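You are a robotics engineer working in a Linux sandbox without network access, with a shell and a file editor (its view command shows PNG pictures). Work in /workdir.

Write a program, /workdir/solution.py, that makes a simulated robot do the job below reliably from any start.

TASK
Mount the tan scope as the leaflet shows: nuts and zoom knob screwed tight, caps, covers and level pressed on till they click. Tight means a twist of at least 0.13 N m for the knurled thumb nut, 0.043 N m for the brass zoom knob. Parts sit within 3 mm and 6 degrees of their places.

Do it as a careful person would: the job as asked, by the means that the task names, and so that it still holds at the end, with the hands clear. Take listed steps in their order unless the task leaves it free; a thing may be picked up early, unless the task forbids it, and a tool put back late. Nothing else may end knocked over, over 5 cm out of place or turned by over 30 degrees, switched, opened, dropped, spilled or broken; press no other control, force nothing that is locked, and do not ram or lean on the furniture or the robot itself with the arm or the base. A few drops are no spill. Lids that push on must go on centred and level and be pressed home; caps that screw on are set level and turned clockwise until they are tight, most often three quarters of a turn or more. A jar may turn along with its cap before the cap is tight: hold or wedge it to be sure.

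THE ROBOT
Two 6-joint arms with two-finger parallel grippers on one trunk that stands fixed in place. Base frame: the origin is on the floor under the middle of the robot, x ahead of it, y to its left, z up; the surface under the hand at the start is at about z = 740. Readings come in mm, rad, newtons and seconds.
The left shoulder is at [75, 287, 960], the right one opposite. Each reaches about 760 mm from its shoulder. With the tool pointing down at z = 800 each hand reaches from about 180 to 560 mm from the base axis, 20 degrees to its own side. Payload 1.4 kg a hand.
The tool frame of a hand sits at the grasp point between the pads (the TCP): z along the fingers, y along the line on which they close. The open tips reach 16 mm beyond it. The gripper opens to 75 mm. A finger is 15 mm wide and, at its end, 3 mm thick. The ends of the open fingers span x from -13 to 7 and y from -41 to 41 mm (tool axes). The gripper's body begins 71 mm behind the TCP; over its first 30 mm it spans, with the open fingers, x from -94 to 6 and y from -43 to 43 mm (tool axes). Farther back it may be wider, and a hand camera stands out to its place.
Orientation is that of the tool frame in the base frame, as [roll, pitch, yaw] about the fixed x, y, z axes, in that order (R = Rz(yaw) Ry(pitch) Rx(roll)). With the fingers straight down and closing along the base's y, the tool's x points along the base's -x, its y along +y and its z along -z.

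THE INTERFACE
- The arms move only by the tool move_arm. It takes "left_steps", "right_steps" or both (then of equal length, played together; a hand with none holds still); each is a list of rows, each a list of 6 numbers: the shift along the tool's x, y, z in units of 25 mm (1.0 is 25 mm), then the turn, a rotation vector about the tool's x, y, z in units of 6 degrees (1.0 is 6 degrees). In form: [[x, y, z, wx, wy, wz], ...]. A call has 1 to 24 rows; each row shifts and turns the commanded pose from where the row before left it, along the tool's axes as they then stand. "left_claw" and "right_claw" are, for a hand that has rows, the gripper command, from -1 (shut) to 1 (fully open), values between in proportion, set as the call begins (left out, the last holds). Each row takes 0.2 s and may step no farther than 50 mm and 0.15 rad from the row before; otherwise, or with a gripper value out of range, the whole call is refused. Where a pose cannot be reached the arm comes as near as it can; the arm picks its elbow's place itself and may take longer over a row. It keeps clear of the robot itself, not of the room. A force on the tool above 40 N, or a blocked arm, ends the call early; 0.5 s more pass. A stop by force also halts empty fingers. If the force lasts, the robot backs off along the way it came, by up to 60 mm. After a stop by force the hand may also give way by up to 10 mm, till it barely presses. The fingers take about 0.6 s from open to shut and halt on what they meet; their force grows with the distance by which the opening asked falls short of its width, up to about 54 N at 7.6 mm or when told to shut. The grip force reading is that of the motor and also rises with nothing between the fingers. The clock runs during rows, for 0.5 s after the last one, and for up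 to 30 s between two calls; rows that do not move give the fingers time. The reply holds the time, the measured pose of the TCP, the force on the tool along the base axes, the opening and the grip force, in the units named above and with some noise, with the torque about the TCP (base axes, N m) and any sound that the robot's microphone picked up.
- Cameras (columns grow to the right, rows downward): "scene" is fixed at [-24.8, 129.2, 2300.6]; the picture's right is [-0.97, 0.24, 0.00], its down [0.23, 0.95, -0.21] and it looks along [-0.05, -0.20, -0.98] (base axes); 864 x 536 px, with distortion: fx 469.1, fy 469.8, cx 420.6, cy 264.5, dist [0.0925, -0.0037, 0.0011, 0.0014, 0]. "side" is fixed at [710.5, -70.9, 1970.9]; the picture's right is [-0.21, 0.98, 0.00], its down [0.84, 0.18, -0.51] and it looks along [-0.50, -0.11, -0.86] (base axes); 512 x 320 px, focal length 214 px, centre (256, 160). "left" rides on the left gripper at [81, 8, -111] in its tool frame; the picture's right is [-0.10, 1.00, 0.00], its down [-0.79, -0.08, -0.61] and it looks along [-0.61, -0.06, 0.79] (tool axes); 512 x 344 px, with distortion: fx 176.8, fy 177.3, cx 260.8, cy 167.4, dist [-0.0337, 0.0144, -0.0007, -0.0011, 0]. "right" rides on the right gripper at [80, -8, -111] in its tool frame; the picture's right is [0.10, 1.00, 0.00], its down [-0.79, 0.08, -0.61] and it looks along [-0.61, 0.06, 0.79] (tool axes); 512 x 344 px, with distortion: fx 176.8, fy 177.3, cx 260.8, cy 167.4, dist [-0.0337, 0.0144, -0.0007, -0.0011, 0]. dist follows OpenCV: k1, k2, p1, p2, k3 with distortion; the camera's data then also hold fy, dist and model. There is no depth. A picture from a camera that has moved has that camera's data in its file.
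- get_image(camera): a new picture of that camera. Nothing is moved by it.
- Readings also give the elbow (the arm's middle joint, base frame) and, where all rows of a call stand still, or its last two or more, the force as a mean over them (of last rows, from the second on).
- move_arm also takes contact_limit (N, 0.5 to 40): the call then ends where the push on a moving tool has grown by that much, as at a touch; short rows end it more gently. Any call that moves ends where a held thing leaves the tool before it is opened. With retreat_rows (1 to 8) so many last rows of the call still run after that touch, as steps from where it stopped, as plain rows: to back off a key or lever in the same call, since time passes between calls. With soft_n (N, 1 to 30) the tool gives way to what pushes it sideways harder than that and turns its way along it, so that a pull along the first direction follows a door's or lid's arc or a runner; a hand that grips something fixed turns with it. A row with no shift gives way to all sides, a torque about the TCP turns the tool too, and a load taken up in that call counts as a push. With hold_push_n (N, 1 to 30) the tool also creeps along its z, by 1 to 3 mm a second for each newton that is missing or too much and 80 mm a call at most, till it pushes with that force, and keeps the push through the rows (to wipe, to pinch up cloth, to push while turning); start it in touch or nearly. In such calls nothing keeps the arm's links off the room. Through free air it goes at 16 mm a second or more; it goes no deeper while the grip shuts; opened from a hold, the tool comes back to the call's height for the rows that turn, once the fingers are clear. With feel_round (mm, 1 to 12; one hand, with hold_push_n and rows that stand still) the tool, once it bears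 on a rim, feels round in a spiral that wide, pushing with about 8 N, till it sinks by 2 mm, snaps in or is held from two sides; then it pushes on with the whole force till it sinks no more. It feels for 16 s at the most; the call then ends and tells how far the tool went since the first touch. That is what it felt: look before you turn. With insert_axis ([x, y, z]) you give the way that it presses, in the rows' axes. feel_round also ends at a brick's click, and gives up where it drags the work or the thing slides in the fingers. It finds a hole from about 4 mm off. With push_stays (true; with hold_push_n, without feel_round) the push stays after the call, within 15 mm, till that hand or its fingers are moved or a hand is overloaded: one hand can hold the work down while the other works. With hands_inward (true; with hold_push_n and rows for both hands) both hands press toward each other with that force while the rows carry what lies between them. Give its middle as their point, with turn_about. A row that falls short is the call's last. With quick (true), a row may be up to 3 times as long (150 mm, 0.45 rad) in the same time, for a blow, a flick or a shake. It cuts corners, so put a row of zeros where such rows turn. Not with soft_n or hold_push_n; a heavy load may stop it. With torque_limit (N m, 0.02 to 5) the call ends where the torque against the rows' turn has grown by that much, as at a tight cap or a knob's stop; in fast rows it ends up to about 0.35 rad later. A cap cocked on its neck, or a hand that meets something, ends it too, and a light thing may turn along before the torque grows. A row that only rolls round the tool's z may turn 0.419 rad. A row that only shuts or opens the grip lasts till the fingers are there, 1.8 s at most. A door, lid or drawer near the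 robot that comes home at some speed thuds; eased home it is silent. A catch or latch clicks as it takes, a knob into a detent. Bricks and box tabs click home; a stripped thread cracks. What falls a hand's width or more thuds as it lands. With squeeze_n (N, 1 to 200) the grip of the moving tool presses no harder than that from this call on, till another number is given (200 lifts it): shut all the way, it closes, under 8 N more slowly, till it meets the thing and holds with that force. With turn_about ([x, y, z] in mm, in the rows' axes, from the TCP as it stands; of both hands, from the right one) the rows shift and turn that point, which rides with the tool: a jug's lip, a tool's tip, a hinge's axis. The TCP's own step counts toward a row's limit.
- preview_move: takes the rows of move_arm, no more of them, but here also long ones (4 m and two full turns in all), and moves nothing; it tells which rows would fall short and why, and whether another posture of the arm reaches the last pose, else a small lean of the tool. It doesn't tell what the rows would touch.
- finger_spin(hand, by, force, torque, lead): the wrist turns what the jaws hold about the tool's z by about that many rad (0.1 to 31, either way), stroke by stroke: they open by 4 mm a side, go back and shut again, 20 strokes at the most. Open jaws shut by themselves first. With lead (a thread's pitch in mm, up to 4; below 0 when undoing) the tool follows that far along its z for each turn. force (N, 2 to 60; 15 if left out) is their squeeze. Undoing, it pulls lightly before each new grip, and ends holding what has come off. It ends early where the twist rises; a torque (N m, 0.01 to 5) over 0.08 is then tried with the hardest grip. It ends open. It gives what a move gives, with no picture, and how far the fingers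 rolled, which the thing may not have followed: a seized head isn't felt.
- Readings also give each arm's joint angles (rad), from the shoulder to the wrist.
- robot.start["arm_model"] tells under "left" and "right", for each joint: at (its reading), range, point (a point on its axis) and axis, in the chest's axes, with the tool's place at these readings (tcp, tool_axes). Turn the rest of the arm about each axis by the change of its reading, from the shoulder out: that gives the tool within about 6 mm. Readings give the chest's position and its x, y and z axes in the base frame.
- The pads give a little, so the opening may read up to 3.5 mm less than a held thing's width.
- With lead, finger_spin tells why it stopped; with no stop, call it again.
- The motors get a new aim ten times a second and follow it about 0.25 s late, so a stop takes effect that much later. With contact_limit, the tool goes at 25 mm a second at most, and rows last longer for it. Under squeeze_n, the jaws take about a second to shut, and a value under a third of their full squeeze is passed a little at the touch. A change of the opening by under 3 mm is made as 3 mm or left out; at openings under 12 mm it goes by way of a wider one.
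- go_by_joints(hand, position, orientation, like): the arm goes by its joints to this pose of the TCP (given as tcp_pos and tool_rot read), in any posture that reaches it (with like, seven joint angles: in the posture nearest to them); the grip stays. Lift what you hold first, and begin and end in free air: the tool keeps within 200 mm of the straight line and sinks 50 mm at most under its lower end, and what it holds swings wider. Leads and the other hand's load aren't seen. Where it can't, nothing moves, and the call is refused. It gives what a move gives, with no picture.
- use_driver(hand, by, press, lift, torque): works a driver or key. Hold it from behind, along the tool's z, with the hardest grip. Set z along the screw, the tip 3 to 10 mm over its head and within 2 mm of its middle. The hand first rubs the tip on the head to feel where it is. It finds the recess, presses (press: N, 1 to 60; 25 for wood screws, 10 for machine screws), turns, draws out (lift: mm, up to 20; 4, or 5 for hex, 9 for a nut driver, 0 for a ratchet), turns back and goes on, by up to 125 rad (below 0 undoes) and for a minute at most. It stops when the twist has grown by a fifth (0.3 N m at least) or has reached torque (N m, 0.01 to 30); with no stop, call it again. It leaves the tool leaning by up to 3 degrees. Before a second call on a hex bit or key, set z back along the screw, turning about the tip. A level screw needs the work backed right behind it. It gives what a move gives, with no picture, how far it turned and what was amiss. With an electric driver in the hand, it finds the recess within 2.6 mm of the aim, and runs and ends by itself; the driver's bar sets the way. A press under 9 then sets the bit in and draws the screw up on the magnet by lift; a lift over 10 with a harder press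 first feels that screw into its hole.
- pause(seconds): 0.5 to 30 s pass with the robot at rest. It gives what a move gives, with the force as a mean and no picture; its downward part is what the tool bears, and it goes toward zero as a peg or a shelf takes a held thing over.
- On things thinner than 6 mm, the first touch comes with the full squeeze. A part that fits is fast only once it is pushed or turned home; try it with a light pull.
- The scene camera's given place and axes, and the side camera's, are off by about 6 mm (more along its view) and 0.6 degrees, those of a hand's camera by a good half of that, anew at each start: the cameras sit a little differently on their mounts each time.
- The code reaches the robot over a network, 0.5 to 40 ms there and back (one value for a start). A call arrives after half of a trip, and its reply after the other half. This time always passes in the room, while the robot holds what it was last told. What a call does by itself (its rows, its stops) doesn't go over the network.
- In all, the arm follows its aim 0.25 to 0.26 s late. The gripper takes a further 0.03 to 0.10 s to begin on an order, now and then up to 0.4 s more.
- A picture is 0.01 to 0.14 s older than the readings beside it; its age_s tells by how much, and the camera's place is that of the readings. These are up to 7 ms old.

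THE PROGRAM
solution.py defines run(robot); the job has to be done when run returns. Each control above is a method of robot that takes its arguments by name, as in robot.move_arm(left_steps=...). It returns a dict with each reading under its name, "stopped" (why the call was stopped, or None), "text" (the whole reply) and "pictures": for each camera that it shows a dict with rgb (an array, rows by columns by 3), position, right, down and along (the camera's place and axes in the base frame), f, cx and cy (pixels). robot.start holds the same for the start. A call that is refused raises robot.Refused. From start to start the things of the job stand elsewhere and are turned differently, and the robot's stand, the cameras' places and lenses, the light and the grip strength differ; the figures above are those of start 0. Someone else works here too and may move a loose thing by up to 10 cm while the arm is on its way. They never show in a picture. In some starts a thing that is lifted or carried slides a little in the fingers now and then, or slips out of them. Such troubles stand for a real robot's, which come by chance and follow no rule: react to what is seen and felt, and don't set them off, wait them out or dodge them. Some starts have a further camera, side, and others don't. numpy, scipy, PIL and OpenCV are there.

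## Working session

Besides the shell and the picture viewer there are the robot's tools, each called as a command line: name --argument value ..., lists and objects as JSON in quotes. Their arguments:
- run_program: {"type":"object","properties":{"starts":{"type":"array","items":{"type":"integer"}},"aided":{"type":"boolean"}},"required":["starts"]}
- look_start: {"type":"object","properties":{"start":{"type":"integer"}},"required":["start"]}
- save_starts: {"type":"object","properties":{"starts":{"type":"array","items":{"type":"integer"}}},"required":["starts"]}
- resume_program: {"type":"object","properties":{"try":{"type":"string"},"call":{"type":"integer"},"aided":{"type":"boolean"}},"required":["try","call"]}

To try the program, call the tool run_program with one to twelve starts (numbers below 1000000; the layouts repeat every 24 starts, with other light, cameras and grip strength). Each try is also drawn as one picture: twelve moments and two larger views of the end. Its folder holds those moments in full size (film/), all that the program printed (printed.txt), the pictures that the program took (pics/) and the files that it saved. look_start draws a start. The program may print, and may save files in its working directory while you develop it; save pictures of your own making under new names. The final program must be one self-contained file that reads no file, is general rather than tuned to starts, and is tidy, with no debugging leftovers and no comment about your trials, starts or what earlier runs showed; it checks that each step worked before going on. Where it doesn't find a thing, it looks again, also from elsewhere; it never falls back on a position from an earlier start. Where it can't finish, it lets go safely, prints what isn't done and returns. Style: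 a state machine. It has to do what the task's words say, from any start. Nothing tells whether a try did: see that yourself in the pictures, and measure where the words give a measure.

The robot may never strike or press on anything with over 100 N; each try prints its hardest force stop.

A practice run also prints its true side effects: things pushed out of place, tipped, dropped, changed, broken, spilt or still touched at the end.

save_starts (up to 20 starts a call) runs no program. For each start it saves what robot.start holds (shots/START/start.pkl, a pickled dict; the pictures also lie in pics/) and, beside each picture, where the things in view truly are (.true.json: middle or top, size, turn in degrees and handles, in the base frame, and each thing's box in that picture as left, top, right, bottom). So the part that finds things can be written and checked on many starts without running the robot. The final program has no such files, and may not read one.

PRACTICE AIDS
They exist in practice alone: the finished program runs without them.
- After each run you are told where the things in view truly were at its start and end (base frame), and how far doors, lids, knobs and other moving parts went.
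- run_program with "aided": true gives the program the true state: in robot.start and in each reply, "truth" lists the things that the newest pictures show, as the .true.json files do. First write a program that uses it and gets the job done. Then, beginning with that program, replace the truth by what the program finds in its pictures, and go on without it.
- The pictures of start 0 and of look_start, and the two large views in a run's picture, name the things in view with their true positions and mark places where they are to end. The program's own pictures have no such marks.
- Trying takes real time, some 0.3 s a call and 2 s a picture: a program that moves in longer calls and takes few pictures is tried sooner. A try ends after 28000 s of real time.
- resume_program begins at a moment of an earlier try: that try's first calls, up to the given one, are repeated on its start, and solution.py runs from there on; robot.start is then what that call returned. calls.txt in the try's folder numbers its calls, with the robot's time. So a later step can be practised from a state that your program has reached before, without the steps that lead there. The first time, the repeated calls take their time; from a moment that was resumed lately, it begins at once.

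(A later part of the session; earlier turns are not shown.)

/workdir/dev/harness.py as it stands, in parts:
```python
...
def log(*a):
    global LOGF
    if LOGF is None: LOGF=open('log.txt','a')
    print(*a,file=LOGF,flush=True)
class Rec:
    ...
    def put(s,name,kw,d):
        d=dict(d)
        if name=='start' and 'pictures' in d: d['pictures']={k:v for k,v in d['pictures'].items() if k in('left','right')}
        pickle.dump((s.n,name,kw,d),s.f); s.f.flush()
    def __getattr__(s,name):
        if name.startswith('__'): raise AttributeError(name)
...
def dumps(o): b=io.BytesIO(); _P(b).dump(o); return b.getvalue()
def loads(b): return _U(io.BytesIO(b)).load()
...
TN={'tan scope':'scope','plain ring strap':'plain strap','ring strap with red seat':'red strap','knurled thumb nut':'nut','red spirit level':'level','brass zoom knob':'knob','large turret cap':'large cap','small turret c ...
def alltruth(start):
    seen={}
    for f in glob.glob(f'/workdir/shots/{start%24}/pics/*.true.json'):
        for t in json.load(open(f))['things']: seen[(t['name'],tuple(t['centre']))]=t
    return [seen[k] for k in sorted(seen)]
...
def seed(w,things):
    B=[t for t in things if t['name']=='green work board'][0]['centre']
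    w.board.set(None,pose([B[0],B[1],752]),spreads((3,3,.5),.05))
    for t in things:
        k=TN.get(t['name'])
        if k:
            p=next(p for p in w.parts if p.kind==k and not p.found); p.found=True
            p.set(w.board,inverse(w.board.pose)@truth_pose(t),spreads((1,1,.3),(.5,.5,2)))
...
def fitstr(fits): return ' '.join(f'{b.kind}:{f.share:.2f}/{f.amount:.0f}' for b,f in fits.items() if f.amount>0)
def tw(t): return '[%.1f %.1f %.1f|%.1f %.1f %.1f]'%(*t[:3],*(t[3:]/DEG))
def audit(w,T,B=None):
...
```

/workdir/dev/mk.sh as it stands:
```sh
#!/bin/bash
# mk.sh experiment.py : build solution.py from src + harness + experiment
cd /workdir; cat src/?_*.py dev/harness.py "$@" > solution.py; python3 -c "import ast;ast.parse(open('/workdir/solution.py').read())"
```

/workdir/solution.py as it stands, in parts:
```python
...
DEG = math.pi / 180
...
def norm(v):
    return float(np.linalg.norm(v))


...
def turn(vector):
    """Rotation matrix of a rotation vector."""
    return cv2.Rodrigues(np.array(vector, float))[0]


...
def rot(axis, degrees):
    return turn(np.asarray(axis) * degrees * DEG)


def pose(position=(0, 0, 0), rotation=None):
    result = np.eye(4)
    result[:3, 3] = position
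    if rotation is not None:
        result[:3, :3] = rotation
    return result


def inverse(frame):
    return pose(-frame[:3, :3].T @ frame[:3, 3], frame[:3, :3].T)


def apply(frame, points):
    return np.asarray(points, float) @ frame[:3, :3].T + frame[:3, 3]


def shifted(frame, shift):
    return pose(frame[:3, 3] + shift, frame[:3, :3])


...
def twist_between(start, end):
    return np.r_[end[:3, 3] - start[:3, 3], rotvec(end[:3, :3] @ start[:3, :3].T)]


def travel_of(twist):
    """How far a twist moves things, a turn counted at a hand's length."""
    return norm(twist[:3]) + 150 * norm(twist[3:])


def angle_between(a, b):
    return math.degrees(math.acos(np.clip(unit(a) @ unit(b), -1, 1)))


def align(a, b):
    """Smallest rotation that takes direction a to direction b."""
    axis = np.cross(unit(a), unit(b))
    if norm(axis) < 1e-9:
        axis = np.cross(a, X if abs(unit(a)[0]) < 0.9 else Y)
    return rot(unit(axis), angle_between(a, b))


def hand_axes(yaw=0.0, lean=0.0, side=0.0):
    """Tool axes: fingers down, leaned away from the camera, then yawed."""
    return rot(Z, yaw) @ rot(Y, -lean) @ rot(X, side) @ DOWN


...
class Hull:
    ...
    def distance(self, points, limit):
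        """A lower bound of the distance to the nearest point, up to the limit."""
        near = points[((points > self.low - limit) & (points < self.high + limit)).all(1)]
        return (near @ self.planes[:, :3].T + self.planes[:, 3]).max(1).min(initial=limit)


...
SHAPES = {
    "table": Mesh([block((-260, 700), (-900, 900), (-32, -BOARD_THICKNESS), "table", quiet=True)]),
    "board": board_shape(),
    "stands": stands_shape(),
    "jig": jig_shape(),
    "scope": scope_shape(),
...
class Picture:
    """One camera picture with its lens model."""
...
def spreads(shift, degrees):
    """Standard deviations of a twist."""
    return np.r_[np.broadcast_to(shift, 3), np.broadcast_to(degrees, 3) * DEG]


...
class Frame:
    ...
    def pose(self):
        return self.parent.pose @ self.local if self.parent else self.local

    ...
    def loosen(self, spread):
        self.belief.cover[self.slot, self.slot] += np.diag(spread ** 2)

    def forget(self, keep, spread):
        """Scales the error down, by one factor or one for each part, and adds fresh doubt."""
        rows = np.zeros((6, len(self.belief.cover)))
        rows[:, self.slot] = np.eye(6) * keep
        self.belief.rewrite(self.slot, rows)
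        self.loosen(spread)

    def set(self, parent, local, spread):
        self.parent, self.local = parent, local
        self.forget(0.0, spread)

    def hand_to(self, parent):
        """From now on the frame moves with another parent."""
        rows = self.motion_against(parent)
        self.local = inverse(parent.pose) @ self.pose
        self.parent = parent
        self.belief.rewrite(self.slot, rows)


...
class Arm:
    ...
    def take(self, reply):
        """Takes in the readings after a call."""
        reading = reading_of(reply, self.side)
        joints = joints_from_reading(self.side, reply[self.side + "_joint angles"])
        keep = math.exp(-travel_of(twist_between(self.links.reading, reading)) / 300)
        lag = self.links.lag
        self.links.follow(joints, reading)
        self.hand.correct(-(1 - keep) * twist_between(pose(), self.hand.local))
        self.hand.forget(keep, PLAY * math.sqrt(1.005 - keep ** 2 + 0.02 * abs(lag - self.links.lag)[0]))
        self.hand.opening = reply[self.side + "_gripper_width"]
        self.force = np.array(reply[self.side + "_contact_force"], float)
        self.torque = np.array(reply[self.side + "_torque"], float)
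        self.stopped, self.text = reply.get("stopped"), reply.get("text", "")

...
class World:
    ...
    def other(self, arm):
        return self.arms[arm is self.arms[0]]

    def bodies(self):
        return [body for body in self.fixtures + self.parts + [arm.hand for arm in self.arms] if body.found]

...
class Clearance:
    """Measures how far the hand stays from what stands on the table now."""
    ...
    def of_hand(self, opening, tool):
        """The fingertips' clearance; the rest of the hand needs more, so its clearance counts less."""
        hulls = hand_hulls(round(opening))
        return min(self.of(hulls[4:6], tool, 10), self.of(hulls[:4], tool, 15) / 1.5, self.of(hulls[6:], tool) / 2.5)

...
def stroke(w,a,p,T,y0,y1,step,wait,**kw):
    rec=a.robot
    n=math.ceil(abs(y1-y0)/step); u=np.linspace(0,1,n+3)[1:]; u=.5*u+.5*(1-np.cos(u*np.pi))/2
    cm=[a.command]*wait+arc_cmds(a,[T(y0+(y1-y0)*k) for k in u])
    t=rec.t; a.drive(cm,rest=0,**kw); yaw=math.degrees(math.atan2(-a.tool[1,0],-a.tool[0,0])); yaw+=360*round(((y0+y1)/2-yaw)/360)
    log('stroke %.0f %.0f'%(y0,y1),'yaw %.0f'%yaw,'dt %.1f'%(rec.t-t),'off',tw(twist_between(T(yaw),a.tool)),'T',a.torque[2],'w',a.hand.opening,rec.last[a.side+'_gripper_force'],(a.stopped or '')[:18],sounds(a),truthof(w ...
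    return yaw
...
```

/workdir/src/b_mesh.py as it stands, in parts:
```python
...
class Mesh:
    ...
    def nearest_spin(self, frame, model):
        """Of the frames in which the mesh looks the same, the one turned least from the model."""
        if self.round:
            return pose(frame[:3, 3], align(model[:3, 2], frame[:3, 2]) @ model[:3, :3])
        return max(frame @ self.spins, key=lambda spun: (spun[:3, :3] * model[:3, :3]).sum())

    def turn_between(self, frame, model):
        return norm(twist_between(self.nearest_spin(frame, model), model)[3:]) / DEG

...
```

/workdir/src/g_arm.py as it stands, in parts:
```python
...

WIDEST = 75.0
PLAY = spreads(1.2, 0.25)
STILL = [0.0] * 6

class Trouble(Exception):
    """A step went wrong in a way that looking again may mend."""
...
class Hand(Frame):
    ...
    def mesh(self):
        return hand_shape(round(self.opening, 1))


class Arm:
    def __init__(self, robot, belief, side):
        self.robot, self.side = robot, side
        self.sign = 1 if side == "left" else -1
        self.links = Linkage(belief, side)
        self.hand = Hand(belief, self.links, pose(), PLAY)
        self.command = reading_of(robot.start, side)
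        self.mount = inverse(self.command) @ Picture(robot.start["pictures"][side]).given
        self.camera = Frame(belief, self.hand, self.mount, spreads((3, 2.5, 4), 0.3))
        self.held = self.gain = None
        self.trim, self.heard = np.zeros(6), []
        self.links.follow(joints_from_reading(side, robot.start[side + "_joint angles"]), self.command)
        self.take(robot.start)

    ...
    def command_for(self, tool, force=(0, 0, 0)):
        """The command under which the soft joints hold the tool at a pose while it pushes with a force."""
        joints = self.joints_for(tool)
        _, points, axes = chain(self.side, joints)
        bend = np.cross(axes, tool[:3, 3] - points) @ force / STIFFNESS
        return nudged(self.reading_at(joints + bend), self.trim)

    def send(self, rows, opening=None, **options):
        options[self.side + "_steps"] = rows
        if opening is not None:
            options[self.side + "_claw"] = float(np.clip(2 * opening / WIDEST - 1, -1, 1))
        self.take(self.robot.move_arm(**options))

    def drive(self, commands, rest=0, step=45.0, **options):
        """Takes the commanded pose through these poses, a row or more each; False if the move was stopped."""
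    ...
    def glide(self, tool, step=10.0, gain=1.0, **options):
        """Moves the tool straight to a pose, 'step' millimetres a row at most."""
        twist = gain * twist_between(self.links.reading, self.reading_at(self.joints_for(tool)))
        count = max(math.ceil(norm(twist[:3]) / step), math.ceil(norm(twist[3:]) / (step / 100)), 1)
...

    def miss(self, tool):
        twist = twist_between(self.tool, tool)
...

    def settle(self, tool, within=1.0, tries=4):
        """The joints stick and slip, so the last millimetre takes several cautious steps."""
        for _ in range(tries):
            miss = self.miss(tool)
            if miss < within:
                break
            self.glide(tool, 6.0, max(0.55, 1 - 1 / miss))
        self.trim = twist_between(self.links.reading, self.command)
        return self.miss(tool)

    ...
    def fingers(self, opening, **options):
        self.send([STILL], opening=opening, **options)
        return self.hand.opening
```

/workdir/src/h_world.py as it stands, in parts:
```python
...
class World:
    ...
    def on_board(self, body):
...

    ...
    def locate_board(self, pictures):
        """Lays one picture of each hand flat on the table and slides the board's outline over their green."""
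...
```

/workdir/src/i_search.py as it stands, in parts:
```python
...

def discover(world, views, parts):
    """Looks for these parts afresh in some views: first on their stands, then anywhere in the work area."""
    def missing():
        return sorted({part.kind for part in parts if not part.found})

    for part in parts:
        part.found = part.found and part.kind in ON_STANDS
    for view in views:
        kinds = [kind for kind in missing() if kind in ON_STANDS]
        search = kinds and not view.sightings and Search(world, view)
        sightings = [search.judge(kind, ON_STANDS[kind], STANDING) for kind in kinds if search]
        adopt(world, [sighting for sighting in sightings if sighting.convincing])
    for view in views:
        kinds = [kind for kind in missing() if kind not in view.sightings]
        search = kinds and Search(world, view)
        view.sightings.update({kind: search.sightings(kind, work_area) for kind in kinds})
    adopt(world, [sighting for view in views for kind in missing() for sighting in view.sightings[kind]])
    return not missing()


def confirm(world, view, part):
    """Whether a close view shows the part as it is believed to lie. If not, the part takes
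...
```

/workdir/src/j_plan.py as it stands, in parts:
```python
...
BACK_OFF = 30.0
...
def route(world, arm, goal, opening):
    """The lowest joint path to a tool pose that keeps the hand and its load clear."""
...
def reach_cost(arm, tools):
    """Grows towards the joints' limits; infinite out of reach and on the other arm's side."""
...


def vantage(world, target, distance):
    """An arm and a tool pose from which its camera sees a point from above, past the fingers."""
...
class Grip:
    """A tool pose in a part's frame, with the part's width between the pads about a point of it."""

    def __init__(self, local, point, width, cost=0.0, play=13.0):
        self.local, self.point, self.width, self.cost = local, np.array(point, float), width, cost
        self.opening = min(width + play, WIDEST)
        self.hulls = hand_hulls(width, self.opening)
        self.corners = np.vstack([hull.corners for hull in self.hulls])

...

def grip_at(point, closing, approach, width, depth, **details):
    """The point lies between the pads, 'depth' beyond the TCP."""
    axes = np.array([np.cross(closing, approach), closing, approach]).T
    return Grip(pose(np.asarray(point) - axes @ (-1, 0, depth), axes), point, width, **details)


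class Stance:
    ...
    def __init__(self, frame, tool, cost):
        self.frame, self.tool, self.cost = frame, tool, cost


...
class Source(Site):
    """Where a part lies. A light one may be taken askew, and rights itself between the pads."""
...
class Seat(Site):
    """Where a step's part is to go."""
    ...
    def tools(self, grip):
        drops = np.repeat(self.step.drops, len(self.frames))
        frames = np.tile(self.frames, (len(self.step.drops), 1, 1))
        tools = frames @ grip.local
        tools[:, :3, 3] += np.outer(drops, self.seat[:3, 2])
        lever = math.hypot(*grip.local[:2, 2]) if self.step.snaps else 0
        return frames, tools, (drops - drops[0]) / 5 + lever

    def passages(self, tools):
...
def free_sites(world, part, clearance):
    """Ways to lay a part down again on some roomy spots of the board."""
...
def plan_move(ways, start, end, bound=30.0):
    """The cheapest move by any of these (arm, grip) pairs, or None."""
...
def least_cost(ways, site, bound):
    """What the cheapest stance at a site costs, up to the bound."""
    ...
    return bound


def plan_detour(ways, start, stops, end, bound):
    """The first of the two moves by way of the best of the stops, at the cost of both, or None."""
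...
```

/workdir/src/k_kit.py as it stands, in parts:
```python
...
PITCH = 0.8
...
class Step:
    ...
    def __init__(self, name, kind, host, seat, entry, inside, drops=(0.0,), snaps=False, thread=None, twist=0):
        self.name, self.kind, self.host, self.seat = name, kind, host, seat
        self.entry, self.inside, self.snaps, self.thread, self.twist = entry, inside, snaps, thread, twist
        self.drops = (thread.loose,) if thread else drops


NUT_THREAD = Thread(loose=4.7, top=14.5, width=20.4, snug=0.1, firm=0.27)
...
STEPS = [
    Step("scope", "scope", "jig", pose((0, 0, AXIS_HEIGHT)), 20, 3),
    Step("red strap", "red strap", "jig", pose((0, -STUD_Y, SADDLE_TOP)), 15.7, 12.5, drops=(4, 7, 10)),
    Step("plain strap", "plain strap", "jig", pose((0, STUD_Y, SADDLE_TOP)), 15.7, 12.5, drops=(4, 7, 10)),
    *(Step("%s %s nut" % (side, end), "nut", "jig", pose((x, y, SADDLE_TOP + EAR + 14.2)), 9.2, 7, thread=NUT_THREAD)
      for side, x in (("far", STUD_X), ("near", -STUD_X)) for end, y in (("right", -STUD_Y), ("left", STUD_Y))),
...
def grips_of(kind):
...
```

```bash
cd /workdir && mkdir -p bak && cp -r src bak/src_0 && cat > src/l_skills.py <<'EOF'
# ---------------------------------------------------------------------------
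# Working in touch: guiding a part home, and screwing it down
# ---------------------------------------------------------------------------

class Descent:
    """Takes the part in a hand straight down to a frame that is fixed to a host.
    Above 'entry' it is in free air; 'aim' is a small offset to the side."""

    def __init__(self, world, arm, host, frame, up, entry):
        self.world, self.arm, self.part, self.host, self.entry = world, arm, arm.held, host, entry
        self.rest = inverse(host.pose) @ frame
        self.axes = host.pose[:3, :3].T @ align(Z, up)
        self.aim, self.twist = np.zeros(2), 0.0

    @property
    def offset(self):
        return (apply(inverse(self.host.pose), self.part.pose[:3, 3]) - self.rest[:3, 3]) @ self.axes

    @property
    def height(self):
        return self.offset[2]

    def tool(self, height):
        frame = shifted(self.rest, self.axes @ (*self.aim, height)) @ pose(rotation=rot(Z, -self.twist))
        return self.host.pose @ frame @ inverse(self.part.local)

    def look(self):
        view = self.world.look(self.arm, [self.host])
        if not self.arm.grips():
            raise Trouble("the %s slipped out" % self.part.kind)
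        return view

    def hover(self, height):
        """Holds the part at a height and looks, till the picture agrees."""
        for _ in range(3):
            self.arm.settle(self.tool(height), 1.2)
            self.look()
            if self.arm.miss(self.tool(height)) < 1.5:
                break
        if self.arm.settle(self.tool(height), 0.6, 5) > 4:
            raise Trouble("the %s can't be brought over its place" % self.part.kind)

    def command(self, height, force=0.0):
        up = self.host.pose[:3, :3] @ self.axes[:, 2]
        self.arm.drive([self.arm.command_for(self.tool(height), -force * up)], step=4)

    def slide(self, goal):
        """Moves the part up or down by small steps; False if it is held back."""
        start = self.height
        for target in np.linspace(start, goal, math.ceil(abs(goal - start) / 2.5) + 1)[1:]:
            self.command(target)
            if abs(self.height - target) > 5:
                return False
            if min(self.height, target) > self.entry + 1.5:
                self.arm.trim += 0.5 * twist_between(self.arm.tool, self.tool(target))
        return True

    def push(self, force):
        self.command(max(self.height - 1, -2), force)

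    def relax(self):
        """Takes the strain out of the arm, and leaves the part just touching."""
        self.aim = self.offset[:2]
        self.command(self.height - 1)
        self.arm.hand.loosen(PLAY)
        self.world.jig.loosen(spreads((0.5, 0.5, 0), (0, 0, 0.2)))

    def clicked(self):
        return any(word in sound for sound in self.arm.heard for word in ("snap", "click"))

    def press(self):
        """Pushes ever harder, till the part clicks."""
        for force in range(7, 32, 3):
            if not self.clicked():
                self.push(force)
        self.relax()

    def screw_in(self, degrees):
        for self.twist in np.linspace(0, degrees, 4)[1:]:
            self.command(self.height - 3)

    def is_fast(self):
        """Whether the part resists a light pull; if it doesn't, it is drawn out."""
        if self.slide(self.height + 12):
            return False
        self.relax()
        return True

    def enter(self, step, drop):
        """One attempt to put a step's part on; after a miss it is lifted clear again."""
        self.arm.heard.clear()
        self.slide(drop if step.falls else drop - 8)
        if self.height > step.inside - 2 and not self.clicked():
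            self.push(5)
            self.relax()
            self.look()
        if self.height < step.inside:
            if step.snaps:
                self.press()
                if self.clicked() or self.is_fast():
                    return True
            elif step.twist:
                self.screw_in(step.twist)
                if self.is_fast():
                    return True
            else:
                self.relax()
                return True
        self.slide(max(self.entry + 5, self.height))
        self.twist = 0.0
        return False


class Turning:
    """Screws a part down stroke by stroke, with the fingertips round its head."""

    def __init__(self, world, part, host, step):
        self.world, self.part, self.host, self.seat, self.thread = world, part, host, step.seat, step.thread
        self.turned = 0.0
        clearance = Clearance(world, [part])
        options = [self.longest_stroke(clearance, arm, lean) for arm in world.arms for lean in (0, 10, -10, 20, -20)]
        _, self.arm, self.grip, self.first, self.last = max(options, key=lambda option: option[0])
        if self.first - self.last < 40:
            raise Trouble("no room to turn the %s" % part.kind)
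        self.yaw = (self.first + self.last) / 2

    def longest_stroke(self, clearance, arm, lean):
        """A merit, the arm, the grip, and the first and last yaw of a clockwise stroke."""
        grip = grip_at((0, 0, self.thread.top - 1.5), Y, rot(Y, lean) @ -Z, self.thread.width, 9, play=8)
        seat = self.host.pose @ self.seat
        tools = np.array([seat @ pose(rotation=rot(Z, yaw)) @ grip.local for yaw in range(0, 360, 10)])
        raised = tools.copy()
        raised[:, 2, 3] += self.thread.loose
        costs = np.maximum(reach_cost(arm, tools), reach_cost(arm, raised))
        good = [cost < 1.5 and clearance.of_hand(grip.hulls, tool) > 2 for cost, tool in zip(costs, tools)]
        count, start = max((len(list(itertools.takewhile(bool, np.roll(good, -start)))), start) for start in range(36))
        spare = max(count - 21, 0) / 2
        merit = min(count, 21) - abs(lean) / 4 + spare / 4
        return merit, arm, grip, 10 * (start + count - 1 - spare), 10 * (start + spare)

    def tool(self, yaw, above=0.0):
        height = max(self.thread.loose - PITCH * self.turned / 360, 0) + above
        return self.host.pose @ self.seat @ pose((0, 0, height), rot(Z, yaw)) @ self.grip.local

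    def swing(self, yaw, pace, **options):
        """Rolls the hand about the part, 'pace' degrees a row; False if the twist stopped it."""
        shares = np.linspace(0, 1, min(math.ceil(abs(yaw - self.yaw) / pace) + 2, 24) + 1)[1:]
        yaws = self.yaw + (yaw - self.yaw) * (shares / 2 + (1 - np.cos(np.pi * shares)) / 4)
        arrived = self.arm.drive([self.arm.command_for(self.tool(between)) for between in yaws], **options)
        middle = (self.yaw + yaw) / 2
        self.yaw = middle + twist_between(self.tool(middle), self.arm.tool)[5] / DEG
        return arrived

    def look(self):
        self.world.jig.loosen(spreads((0.7, 0.7, 0), (0, 0, 0.4)))
        self.world.look(self.arm, [self.host])

    def stroke(self, firm, look):
        """Takes a new grip and turns. Gives whether the twist ended it, and how far it went."""
        arm, middle = self.arm, (self.first + self.last) / 2
        start, end = (middle + 20, middle - 20) if firm else (self.first, self.last)
        self.swing(start, 20, quick=True)
        if look:
            self.look()
        if arm.settle(self.tool(start), 1.5, 3) > 5:
            raise Trouble("the fingers can't get round the %s" % self.part.kind)
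        if abs(arm.fingers(0, squeeze_n=200 if firm else 12) - self.thread.width + 0.7) > 3:
            raise Trouble("the fingers missed the %s" % self.part.kind)
        self.yaw = start
        if firm:
            stopped = not self.swing(end, 2, torque_limit=self.thread.firm)
        else:
            stopped = not self.swing(end, 15, torque_limit=self.thread.snug, quick=True)
        arm.fingers(self.grip.opening)
        self.turned += start - self.yaw
        self.part.local = self.seat @ pose((0, 0, max(self.thread.loose - PITCH * self.turned / 360, 0)))
        return stopped, start - self.yaw

    def tighten(self):
        """Runs the part down with a light grip, then makes firm strokes till two of them hardly turn it."""
        expected = 360 * self.thread.loose / PITCH
        firm, short_strokes = False, 0
        for count in itertools.count(1):
            stopped, gain = self.stroke(firm, count % 4 == 0 or firm and not short_strokes)
            short_strokes = short_strokes + 1 if firm and stopped and gain < 15 else 0
            if short_strokes == 2:
                return
            if self.turned > 2.2 * expected or count > 120:
                raise Trouble("the %s doesn't get tight" % self.part.kind)
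            firm = stopped or not firm and self.turned > 1.2 * expected


EOF
cat > src/m_job.py <<'EOF'
# ---------------------------------------------------------------------------
# The job
# ---------------------------------------------------------------------------

# Places in the board's frame to look at, each with the camera's distance.
OVERVIEWS = [((x, y, 0), 280) for y in (230, -230) for x in (-70, 110)]
CLOSE_VIEWS = [((x, y, 0), 220) for y in (370, 80, -80, -370) for x in (-130, 20, 170)]
# Offsets to try when a part lands on the rim of its seat.
AIMS = [np.zeros(2)] * 2 + [rot(Z, 137.5 * k)[:2, 0] * 0.75 * math.sqrt(k) for k in range(1, 11)]
MOST_TROUBLES = 8


class Job:
    """The state machine: each state is a method that gives the next one."""

    def __init__(self, robot):
        self.robot, self.world = robot, World(robot)
        self.todo, self.mounted = list(STEPS), {}
        self.views, self.cleared, self.layings = [], set(), []
        self.arm = self.part = self.move = self.descent = None
        self.troubles = 0

    def run(self, state=None):
        state = state or self.find_board
        while state:
            try:
                state = state()
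            except (Trouble, self.robot.Refused) as trouble:
                print("Trouble:", trouble)
                self.troubles += 1
                state = self.recover if self.troubles < MOST_TROUBLES else self.give_up
                if self.troubles > MOST_TROUBLES + 2:
                    break
        for step in self.todo:
            print("Not done:", step.name)

    # Helpers

    def host_of(self, step):
        return self.world.jig if step.host == "jig" else self.world.part(step.host)

    def seat_of(self, step):
        """Where a step's part is to go, once its host has been mounted."""
        before = [other for other in self.todo if other.kind == step.host]
        return (self.seat_of(before[0]) if before else self.host_of(step).pose) @ step.seat

    def loose_parts(self):
        return [part for part in self.world.parts if part not in self.mounted.values()]

    def ways(self, part):
        return [(arm, grip) for arm in self.world.arms for grip in grips_of(part.kind)]

    def sweep(self, arm, tool, opening=None):
        self.arm = arm
        path = route(self.world, arm, tool, opening or arm.hand.opening)
        if len(path) > 1 and not arm.sweep(path, opening=opening):
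            raise Trouble("the %s arm was stopped on its way" % arm.side)

    def park(self, arm):
        tool = pose((270, 450 * arm.sign, 1010), hand_axes(20 * arm.sign, 10))
        if arm.miss(tool) > 50:
            self.sweep(arm, tool)

    def travel(self, arm, tool, opening=None):
        self.park(self.world.other(arm))
        self.sweep(arm, tool, opening)

    def view_of(self, place, distance, watch=()):
        """A view of a place in the board's frame, as a list: it is empty where no hand can get there."""
        arm, tool = vantage(self.world, apply(self.world.board.pose, place), distance)
        if not arm:
            return []
        self.travel(arm, tool, WIDEST)
        return [self.world.look(arm, watch)]

    def grip_tool(self, back):
        take = self.move.take
        frame = self.part.mesh.nearest_spin(self.part.pose, take.frame)
        return frame @ inverse(take.frame) @ take.tool @ pose((0, 0, -back))

    def held_grip(self):
        """The planned grip, with the part as it really sits in the fingers."""
        grip = self.move.grip
        return Grip(inverse(self.part.local), grip.point, grip.width, play=grip.opening - grip.width)

    def let_go(self, host, local, spread):
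        arm = self.arm
        arm.fingers(self.move.grip.opening)
        arm.held, arm.links.load, self.descent = None, 0.0, None
        self.part.set(host, local, spread)
        arm.glide(arm.tool @ pose((0, 0, -BACK_OFF)), 8)

    def is_at(self, part, frame):
        return norm(part.pose[:3, 3] - frame[:3, 3]) < 2.6 and part.mesh.turn_between(part.pose, frame) < 5.5

    # Finding things

    def find_board(self):
        world = self.world
        pictures = [Picture(self.robot.start["pictures"][arm.side]) for arm in world.arms]
        for lean in (0, 15, -15, 0):
            if world.locate_board(pictures):
                for arm, picture in zip(world.arms, pictures):
                    world.look(arm, picture=picture)
                return self.survey
            for arm in world.arms:
                self.sweep(arm, pose((300, 190 * arm.sign, 1080), hand_axes(0, lean)))
            pictures = [arm.picture() for arm in world.arms]
        print("The work board is nowhere to be seen.")
        return self.give_up

    def survey(self):
        views = [view for station in OVERVIEWS for view in self.view_of(*station)]
        for station in CLOSE_VIEWS:
            if discover(self.world, views, self.world.parts):
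                return self.choose
            views += self.view_of(*station)
        return self.search

    def search(self):
        """Looks for the missing parts: first where they were last seen, then all over the board."""
        world = self.world
        missing = [part for part in world.parts if not part.found]
        stations = [(world.on_board(part)[:3, 3] * (1, 1, 0), 250) for part in missing if part.parent]
        for station in stations + OVERVIEWS + CLOSE_VIEWS:
            if discover(world, self.view_of(*station), [part for part in missing if not part.found]):
                return self.choose
        print("Not found:", ", ".join(part.kind for part in missing if not part.found))
        return self.give_up

    # Planning

    def choose(self):
        world = self.world
        if not all(part.found for part in world.parts):
            return self.search
        if not self.todo:
            return self.inspect
        step = self.todo[0]
        if step in self.mounted:
            return self.tighten
        plans = (self.plan_clearing(step) if step.kind == "scope" else []) or self.plan_step(step)
        if not plans:
            raise Trouble("no way to take the %s to its place" % step.kind)
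        self.part, self.move = min(plans, key=lambda plan: plan[1].cost)
        return self.approach

    def plan_step(self, step):
        """Moves for a step. A part that lies awkwardly may first be laid down somewhere better."""
        sites, plans, bound = {}, [], 30.0
        for part in self.loose_parts():
            if part.kind == step.kind:
                clearance = Clearance(self.world, [part])
                sites[part] = Source(clearance, part), Seat(clearance, step, self.seat_of(step))
                move = plan_move(self.ways(part), *sites[part], bound)
                if move:
                    plans, bound = [(part, move)], move.cost
        for part, (source, seat) in sites.items():
            if bound > 9 and step.kind != "scope" and self.layings.count(part) < 3:
                stops = free_sites(self.world, part, source.clearance)
                move = plan_detour(self.ways(part), source, stops, seat, bound - 3)
                if move:
                    plans, bound = [(part, move)], move.cost + 3
        return plans

    def plan_clearing(self, step):
        """A move for a part that would be hard to get at once the scope is in the jig."""
        world, scope = self.world, self.world.part("scope")
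        mounted = [(scope.mesh, self.seat_of(step))]
        for part in set(self.loose_parts()) - self.cleared - {scope}:
            ways, later = self.ways(part), Clearance(world, [part, scope], mounted)
            cost = least_cost(ways, Source(later, part), 30)
            source = Source(Clearance(world, [part]), part)
            if cost > 6 and least_cost(ways, source, 30) < cost - 3 and part not in self.layings:
                own = next(own for own in self.todo if own.kind == part.kind)
                stops = free_sites(world, part, Clearance(world, [part], mounted))
                move = plan_detour(ways, source, stops, Seat(later, own, self.seat_of(own)), 30)
                if move:
                    return [(part, move)]
            self.cleared.add(part)
        return []

    # Taking a part

    def approach(self):
        world, part, arm = self.world, self.part, self.move.arm
        planned = world.on_board(part)
        self.travel(arm, self.grip_tool(BACK_OFF), self.move.grip.opening)
        there = confirm(world, world.look(arm, [part]), part)
        now = world.on_board(part)
        if there and norm(now[:3, 3] - planned[:3, 3]) < 4 and part.mesh.turn_between(now, planned) < 9:
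            return self.grasp
        self.troubles += 0.5
        if self.troubles > MOST_TROUBLES:
            raise Trouble("the %s doesn't stay in sight" % part.kind)
        return self.choose

    def grasp(self):
        world, part, arm, grip = self.world, self.part, self.arm, self.move.grip
        arm.settle(self.grip_tool(13), 3, 2)
        world.look(arm, [part])
        arm.glide(self.grip_tool(0), 6)
        if arm.miss(self.grip_tool(0)) > 6 or arm.settle(self.grip_tool(0)) > 4:
            raise Trouble("the fingers can't get round the %s" % part.kind)
        if not -4 < arm.fingers(0, squeeze_n=200) - grip.width < 2.5:
            raise Trouble("the fingers missed the %s" % part.kind)
        arm.pick_up(part, grip)
        arm.glide(shifted(arm.tool, BACK_OFF * Z), 8)
        world.look(arm)
        if not arm.grips():
            raise Trouble("the %s slipped out" % part.kind)
        return self.carry if isinstance(self.move.site, Seat) else self.set_aside

    def set_aside(self):
        """Lays the held part down on a free spot of the board."""
        world, part, arm = self.world, self.part, self.arm
        scope, clearance = world.part("scope"), Clearance(world)
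        sites = [] if isinstance(self.move.site, Seat) else [self.move.site]
        grip = self.held_grip()
        stance = sites and sites[0].stance(arm, grip)
        if not stance:
            stances = [site.stance(arm, grip) for site in free_sites(world, part, clearance)]
            stance = min(filter(None, stances), key=lambda stance: stance.cost, default=self.move.take)
        self.descent = descent = Descent(world, arm, world.board, stance.frame, Z, 3)
        self.travel(arm, descent.tool(BACK_OFF))
        descent.look()
        descent.hover(10)
        descent.slide(-8)
        descent.relax()
        self.let_go(world.board, descent.rest, LYING)
        self.layings.append(part)
        confirm(world, world.look(arm, [part]), part)
        return self.choose

    # Mounting it

    def carry(self):
        world, arm, step = self.world, self.arm, self.todo[0]
        seat = self.seat_of(step)
        stance = Seat(Clearance(world), step, seat).stance(arm, self.held_grip())
        if not stance and travel_of(twist_between(self.part.local, inverse(self.move.grip.local))) > 15:
            return self.set_aside
        stance = stance or self.move.leave
        frame = self.part.mesh.nearest_spin(seat, stance.frame)
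        self.drop = stance.drop
        self.descent = Descent(world, arm, self.host_of(step), frame, seat[:3, 2], step.entry)
        self.travel(arm, self.descent.tool(step.entry + 15))
        self.descent.look()
        return self.insert

    def insert(self):
        step, descent = self.todo[0], self.descent
        for descent.aim in AIMS:
            descent.hover(step.entry + 5)
            if descent.enter(step, self.drop):
                return self.release
        raise Trouble("the %s doesn't go on" % step.name)

    def release(self):
        step, part = self.todo[0], self.part
        host, local = self.descent.host, self.descent.rest @ pose((0, 0, self.drop if step.thread else 0))
        self.let_go(host, local, spreads(1.5, 2.5))
        view = self.world.look(self.arm, [part])
        if not self.is_at(part, host.pose @ local) and not (step.snaps or step.twist):
            part.hand_to(self.world.board)
            confirm(self.world, view, part)
            raise Trouble("the %s doesn't sit right" % step.name)
        self.mounted[step] = part
        if step.kind != "scope":
            part.set(host, local, spreads(0.5, 1))
        return self.tighten if step.thread else self.next_step

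    def tighten(self):
        step = self.todo[0]
        world, part = self.world, self.mounted[step]
        turning = Turning(world, part, self.host_of(step), step)
        arm = turning.arm
        self.travel(arm, turning.tool(turning.yaw, BACK_OFF), turning.grip.opening)
        world.look(arm)
        arm.settle(turning.tool(turning.yaw, 13), 3, 2)
        world.look(arm)
        arm.settle(turning.tool(turning.yaw))
        turning.tighten()
        arm.glide(turning.tool(turning.yaw, BACK_OFF), 8)
        part.loosen(spreads((0.3, 0.3, 2), 0.5))
        turning.look()
        return self.next_step

    def next_step(self):
        self.todo.pop(0)
        self.troubles = 0
        return self.choose

    # Ending, and mending

    def inspect(self):
        for place in ((0, 80, 40), (0, -80, 40)):
            self.view_of(place, 220, self.world.parts)
        return self.finish

    def recover(self):
        """Gets the hand clear, and goes on from what can be seen and felt."""
        arm, part = self.arm, self.part
        if arm.held and arm.grips():
            if self.descent:
                self.descent.slide(max(self.descent.entry + 15, self.descent.height))
            self.descent = None
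            return self.set_aside
        if arm.held:
            part.hand_to(self.world.board)
            part.found = False
            arm.held, arm.links.load, self.descent = None, 0.0, None
        arm.command = arm.links.reading
        arm.fingers(min(arm.hand.opening + 12, WIDEST))
        arm.glide(arm.tool @ pose((0, 0, -BACK_OFF)), 8)
        view = self.world.look(arm, [part])
        if part and part.found and part not in self.mounted.values():
            confirm(self.world, view, part)
        return self.choose

    def give_up(self):
        if self.arm and self.arm.held and self.arm.grips():
            self.set_aside()
        return self.finish

    def finish(self):
        for arm in self.world.arms:
            self.park(arm)


def run(robot):
    Job(robot).run()
EOF
python3 - <<'EOF'
import re
def sub(f,a,b):
    s=open(f).read(); assert s.count(a)==1,(f,a,s.count(a)); open(f,'w').write(s.replace(a,b))
sub('src/g_arm.py','''        self.send([STILL], opening=opening, **options)
        return self.hand.opening
''','''        self.send([STILL], opening=opening, **options)
        return self.hand.opening

    def pick_up(self, part, grip):
        """The shut pads centre the part and square it; along them it stays where it was seen."""
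        part.hand_to(self.hand)
        ideal = inverse(grip.local)
        seen, point = part.mesh.nearest_spin(part.local, ideal), apply(ideal, grip.point)
        slip = (apply(seen, grip.point) - point) * (1, 0, 1)
        part.local = pose(point + slip, turn(Y * twist_between(ideal, seen)[4])) @ pose(-point) @ ideal
        part.forget(np.array([1, 0, 1, 0, 1, 0]), spreads((0.6, 0.2, 0.6), (0.4, 2, 0.4)))
        self.held, self.held_width = part, self.hand.opening
        self.links.load = SCOPE_WEIGHT if part.kind == "scope" else 0.0

    def grips(self):
        return self.hand.opening > max(self.held_width - 6, 2)
''')
sub('src/g_arm.py','self.held = self.gain = None','self.held = self.held_width = self.gain = None')
sub('src/g_arm.py','WIDEST = 75.0\n','WIDEST = 75.0\nSCOPE_WEIGHT = 0.55\n')
sub('src/g_arm.py','''            if miss < within:
                break''','''            if miss < within or norm(self.command[:3, 3] - self.links.reading[:3, 3]) > 14:
                break''')
sub('src/k_kit.py','''        self.drops = (thread.loose,) if thread else drops
''','''        self.drops = (thread.loose,) if thread else drops
        self.falls = len(drops) > 1
''')
sub('src/j_plan.py','''        self.frame, self.tool, self.cost = frame, tool, cost
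''','''        self.frame, self.tool, self.cost = frame, tool, cost
''')
sub('src/j_plan.py','''        tools = frames @ grip.local
        tools[:, :3, 3] += np.outer(drops, self.seat[:3, 2])
        lever = math.hypot(*grip.local[:2, 2]) if self.step.snaps else 0
        return frames, tools, (drops - drops[0]) / 5 + lever
''','''        frames[:, :3, 3] += np.outer(drops, self.seat[:3, 2])
        lever = math.hypot(*grip.local[:2, 2]) if self.step.snaps else 0
        return frames, frames @ grip.local, (drops - drops[0]) / 5 + lever
''')
sub('src/m_job.py','''        self.drop = stance.drop
''','''        site = self.move.site if stance is self.move.leave else None
        self.drop = apply(inverse(site.seat if site else seat), stance.frame[:3, 3])[2]
''')
sub('dev/harness.py',"""        if name=='start' and 'pictures' in d: d['pictures']={k:v for k,v in d['pictures'].items() if k in('left','right')}
""","""        if name=='start' and 'pictures' in d: d['pictures']={k:v for k,v in d['pictures'].items() if k in('left','right')}
        elif d.get('pictures'): d['pictures']={k:{a:b for a,b in v.items() if a!='rgb'} for k,v in d['pictures'].items()}
""")
EOF
cat > dev/wrap.py <<'EOF'
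# dev wrapper: logs everything the job does
RESUME=None
def sid(): return int(os.getcwd().split('start')[-1].split('_')[0])
CTX={}
def truth_near(w,part):
    rec=w.arms[0].robot; T=rec.truth or []
    B=[t for t in T if t['name']=='green work board']
    if B: CTX['B']=np.array([*B[0]['centre'][:2],752.]); CTX['Byaw']=B[0]['yaw']
    if 'B' not in CTX or not T: return ''
    c=apply(w.on_board(part),part.mesh.centre)
    ts=sorted([t for t in T if TN.get(t['name'])==part.kind or part.kind=='jig' and 'jig' in t['name']],key=lambda t:norm(np.array(t['centre'])-CTX['B']-c))
    return 'bel %s'%c.round(1)+(' true %s y%d t%d'%((np.array(ts[0]['centre'])-CTX['B']).astype(int),ts[0]['yaw'],ts[0]['tilt']) if ts else '')
def wrap(cls,name,after=None,before=None):
    f=getattr(cls,name) if cls else globals()[name]
    @functools.wraps(f)
    def g(*a,**k):
        b=before(*a,**k) if before else None; t=time.process_time(); r=f(*a,**k)
        if after: after(r,b,time.process_time()-t,*a,**k)
        return r
    if cls: setattr(cls,name,g)
    else: globals()[name]=g
def a_look(view,T0,dt,w,arm,watch=(),picture=None):
    n=arm.robot.n
    log('   look',n,arm.side,tw(twist_between(T0,inverse(w.board.pose)@arm.tool)),fitstr(view.fits),'jig',tw(twist_between(pose(),w.jig.local)),'%.1fs'%dt)
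    if arm.held: log('    held',tw(twist_between(inverse(CTX['job'].move.grip.local),arm.held.local)),truth_near(w,arm.held))
    open(f'v_{n:04d}_{arm.side}.pkl','wb').write(dumps(([(b.kind,inverse(arm.camera.pose)@b.pose) for b in w.bodies()],[a.hand.opening for a in w.arms],arm.gain)))
wrap(World,'look',a_look,lambda w,arm,*a,**k:inverse(w.board.pose)@arm.tool)
def a_send(r,b,dt,arm,rows,opening=None,**k):
    extra=[l for l in arm.text.split('\n') if l and not l.startswith(('left','right','time_s','chest','stopped'))]
    if arm.stopped or extra: log('   !',arm.robot.n,arm.side,(arm.stopped or '')[:110],extra)
    if opening is not None and len(rows)<3: log('   fingers',arm.robot.n,opening,'->',arm.hand.opening,arm.robot.last[arm.side+'_gripper_force'])
wrap(Arm,'send',a_send)
def force(arm): return np.array(arm.robot.last[arm.side+'_contact_force'])
def a_settle(r,n,dt,arm,tool,*a): log('   settle %.1f in %d'%(r,arm.robot.n-n),'trim',tw(arm.trim))
wrap(Arm,'settle',a_settle,lambda arm,*a:arm.robot.n)
def a_cmd(r,b,dt,d,h,f=0):
    e=twist_between(d.tool(h),d.arm.tool)
    log('   cmd',d.arm.robot.n,'h %.1f f %d'%(h,f),'off',d.offset.round(1),'rot',(e[3:]/DEG).round(1),'F',(force(d.arm)@d.host.pose[:3,:3]@d.axes).round(0),truth_near(d.world,d.part))
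wrap(Descent,'command',a_cmd)
wrap(Descent,'enter',lambda r,b,dt,d,step,drop:log('  ENTER',step.name,r,'aim',b,'h %.1f'%d.height),lambda d,*a:d.aim.round(1))
def a_stroke(r,b,dt,t,firm,look): log('   stroke',t.arm.robot.n,'firm' if firm else '','stop' if r[0] else '','%.0f'%r[1],'sum %.2f'%(t.turned/360),'off',tw(twist_between(t.tool(t.yaw),t.arm.tool)),truth_near(t.world,t.part))
wrap(Turning,'stroke',a_stroke)
wrap(Turning,'__init__',lambda r,b,dt,t,*a:log('  turning',t.arm.side,t.first,t.last,'lean %.0f'%angle_between(t.grip.local[:3,2],-Z),'%.1fs'%dt))
def sg(s): return '%s %s tilt %.0f a%.0f q%.2f s%.2f m%.0f%s'%(s.kind,s.middle.round(),angle_between(s.local[:3,2],Z),s.area,s.quality,s.share,s.merit,'*'*s.convincing)
def a_judge(r,b,dt,*a):
    if CTX.get('conf'): log('    judge',sg(r))
wrap(Search,'judge',a_judge)
def a_conf(r,b,dt,w,view,part): CTX['conf']=0; log('  confirm',part.kind,r,part.found,truth_near(w,part),'%.1fs'%dt)
wrap(None,'confirm',a_conf,lambda *a:CTX.update(conf=1))
def a_disc(r,b,dt,w,views,parts):
    log('  discover',len(views),r,[p.kind for p in parts if not p.found],'%.1fs'%dt,'|',audit(w,alltruth(sid())) if len(parts)>5 else [truth_near(w,p) for p in parts if p.found])
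wrap(None,'discover',a_disc)
def a_choose(r,b,dt,j):
    if r.__name__=='approach':
        m=j.move; log('  plan',j.part.kind,j.world.on_board(j.part)[:3,3].round(),m.arm.side,type(m.site).__name__,'cost %.1f (%.1f %.1f %.1f)'%(m.cost,m.grip.cost,m.take.cost,m.leave.cost),'w',m.grip.width,'take z,x',m.take.tool[:3,2],m.take.tool[:3,0],'leave',m.leave.tool[:3,2],m.leave.tool[:3,0],'%.1fs'%dt)
wrap(Job,'choose',a_choose)
def a_rel(r,b,dt,j):
    p=j.part; log('  released',p.kind,truth_near(j.world,p))
wrap(Job,'release',a_rel)
def a_isat(r,b,dt,j,p,frame): log('  is_at',p.kind,r,apply(inverse(frame),p.pose[:3,3]).round(1),'%.1f'%p.mesh.turn_between(p.pose,frame))
wrap(Job,'is_at',a_isat)
def a_tight(r,b,dt,j):
    s=j.todo[0]; p=j.mounted[s]; log('  tightened',apply(inverse(j.seat_of(s)),p.pose[:3,3]).round(1),truth_near(j.world,p))
wrap(Job,'tighten',a_tight)
def state_logger(name):
    f=getattr(Job,name)
    @functools.wraps(f)
    def g(j):
        rec=j.robot; log('STATE',name,j.todo[0].name if j.todo else '-','call',rec.n,'t %.0f'%rec.t,'cpu %.0f'%time.process_time())
        if name in('choose','carry','tighten','insert','inspect','search'): save(j,name)
        try: return f(j)
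        except Exception as e:
            log('TROUBLE' if isinstance(e,Trouble) else 'CRASH '+traceback.format_exc(),name,e); raise
    setattr(Job,name,g)
for _n in 'find_board survey search choose approach grasp set_aside carry insert release tighten inspect recover give_up finish'.split():
    if hasattr(Job,_n): state_logger(_n)
class _P(_P):
    def persistent_id(s,o):
        if isinstance(o,Step): return ('step',STEPS.index(o))
        if isinstance(o,Rec): return ('rec',)
        if isinstance(o,(Mesh,)): return next((('mesh',k) for k,m in SHAPES.items() if m is o),None)
        return super().persistent_id(o)
    def reducer_override(s,o):
        if isinstance(o,Site):
            d=dict(vars(o)); d['leasts']={}; d['stances']={}; return (object.__new__,(type(o),),d)
        return NotImplemented
class _U(_U):
    def persistent_load(s,p):
        if isinstance(p,str): return globals()[p]
        return STEPS[p[1]] if p[0]=='step' else SHAPES[p[1]] if p[0]=='mesh' else CTX.get('rec')
def save(j,name): open(f'ck_{j.robot.n:04d}_{name}.pkl','wb').write(dumps(j))
def load_ck(run,n):
    f=sorted(glob.glob(f'/workdir/runs/{run}*/ck_{n:04d}_*.pkl'))[0]
    return loads(open(f,'rb').read()),f.split(f'ck_{n:04d}_')[1][:-4]
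def run(robot):
    if RESUME:
        CTX['rec']=rec=Rec(robot,RESUME[1]); rec.last=robot.start; j,state=load_ck(*RESUME); CTX['job']=j
        j.run(getattr(j,state))
    else:
        rec=Rec(robot); CTX['job']=j=Job(rec); j.run()
    log('END',[s.name for s in j.todo],'t %.0f'%rec.t,'calls',rec.n,'cpu %.0f'%time.process_time())
EOF
dev/mk.sh dev/wrap.py && python3 -c "
import solution"
```

```text
(no output)
```

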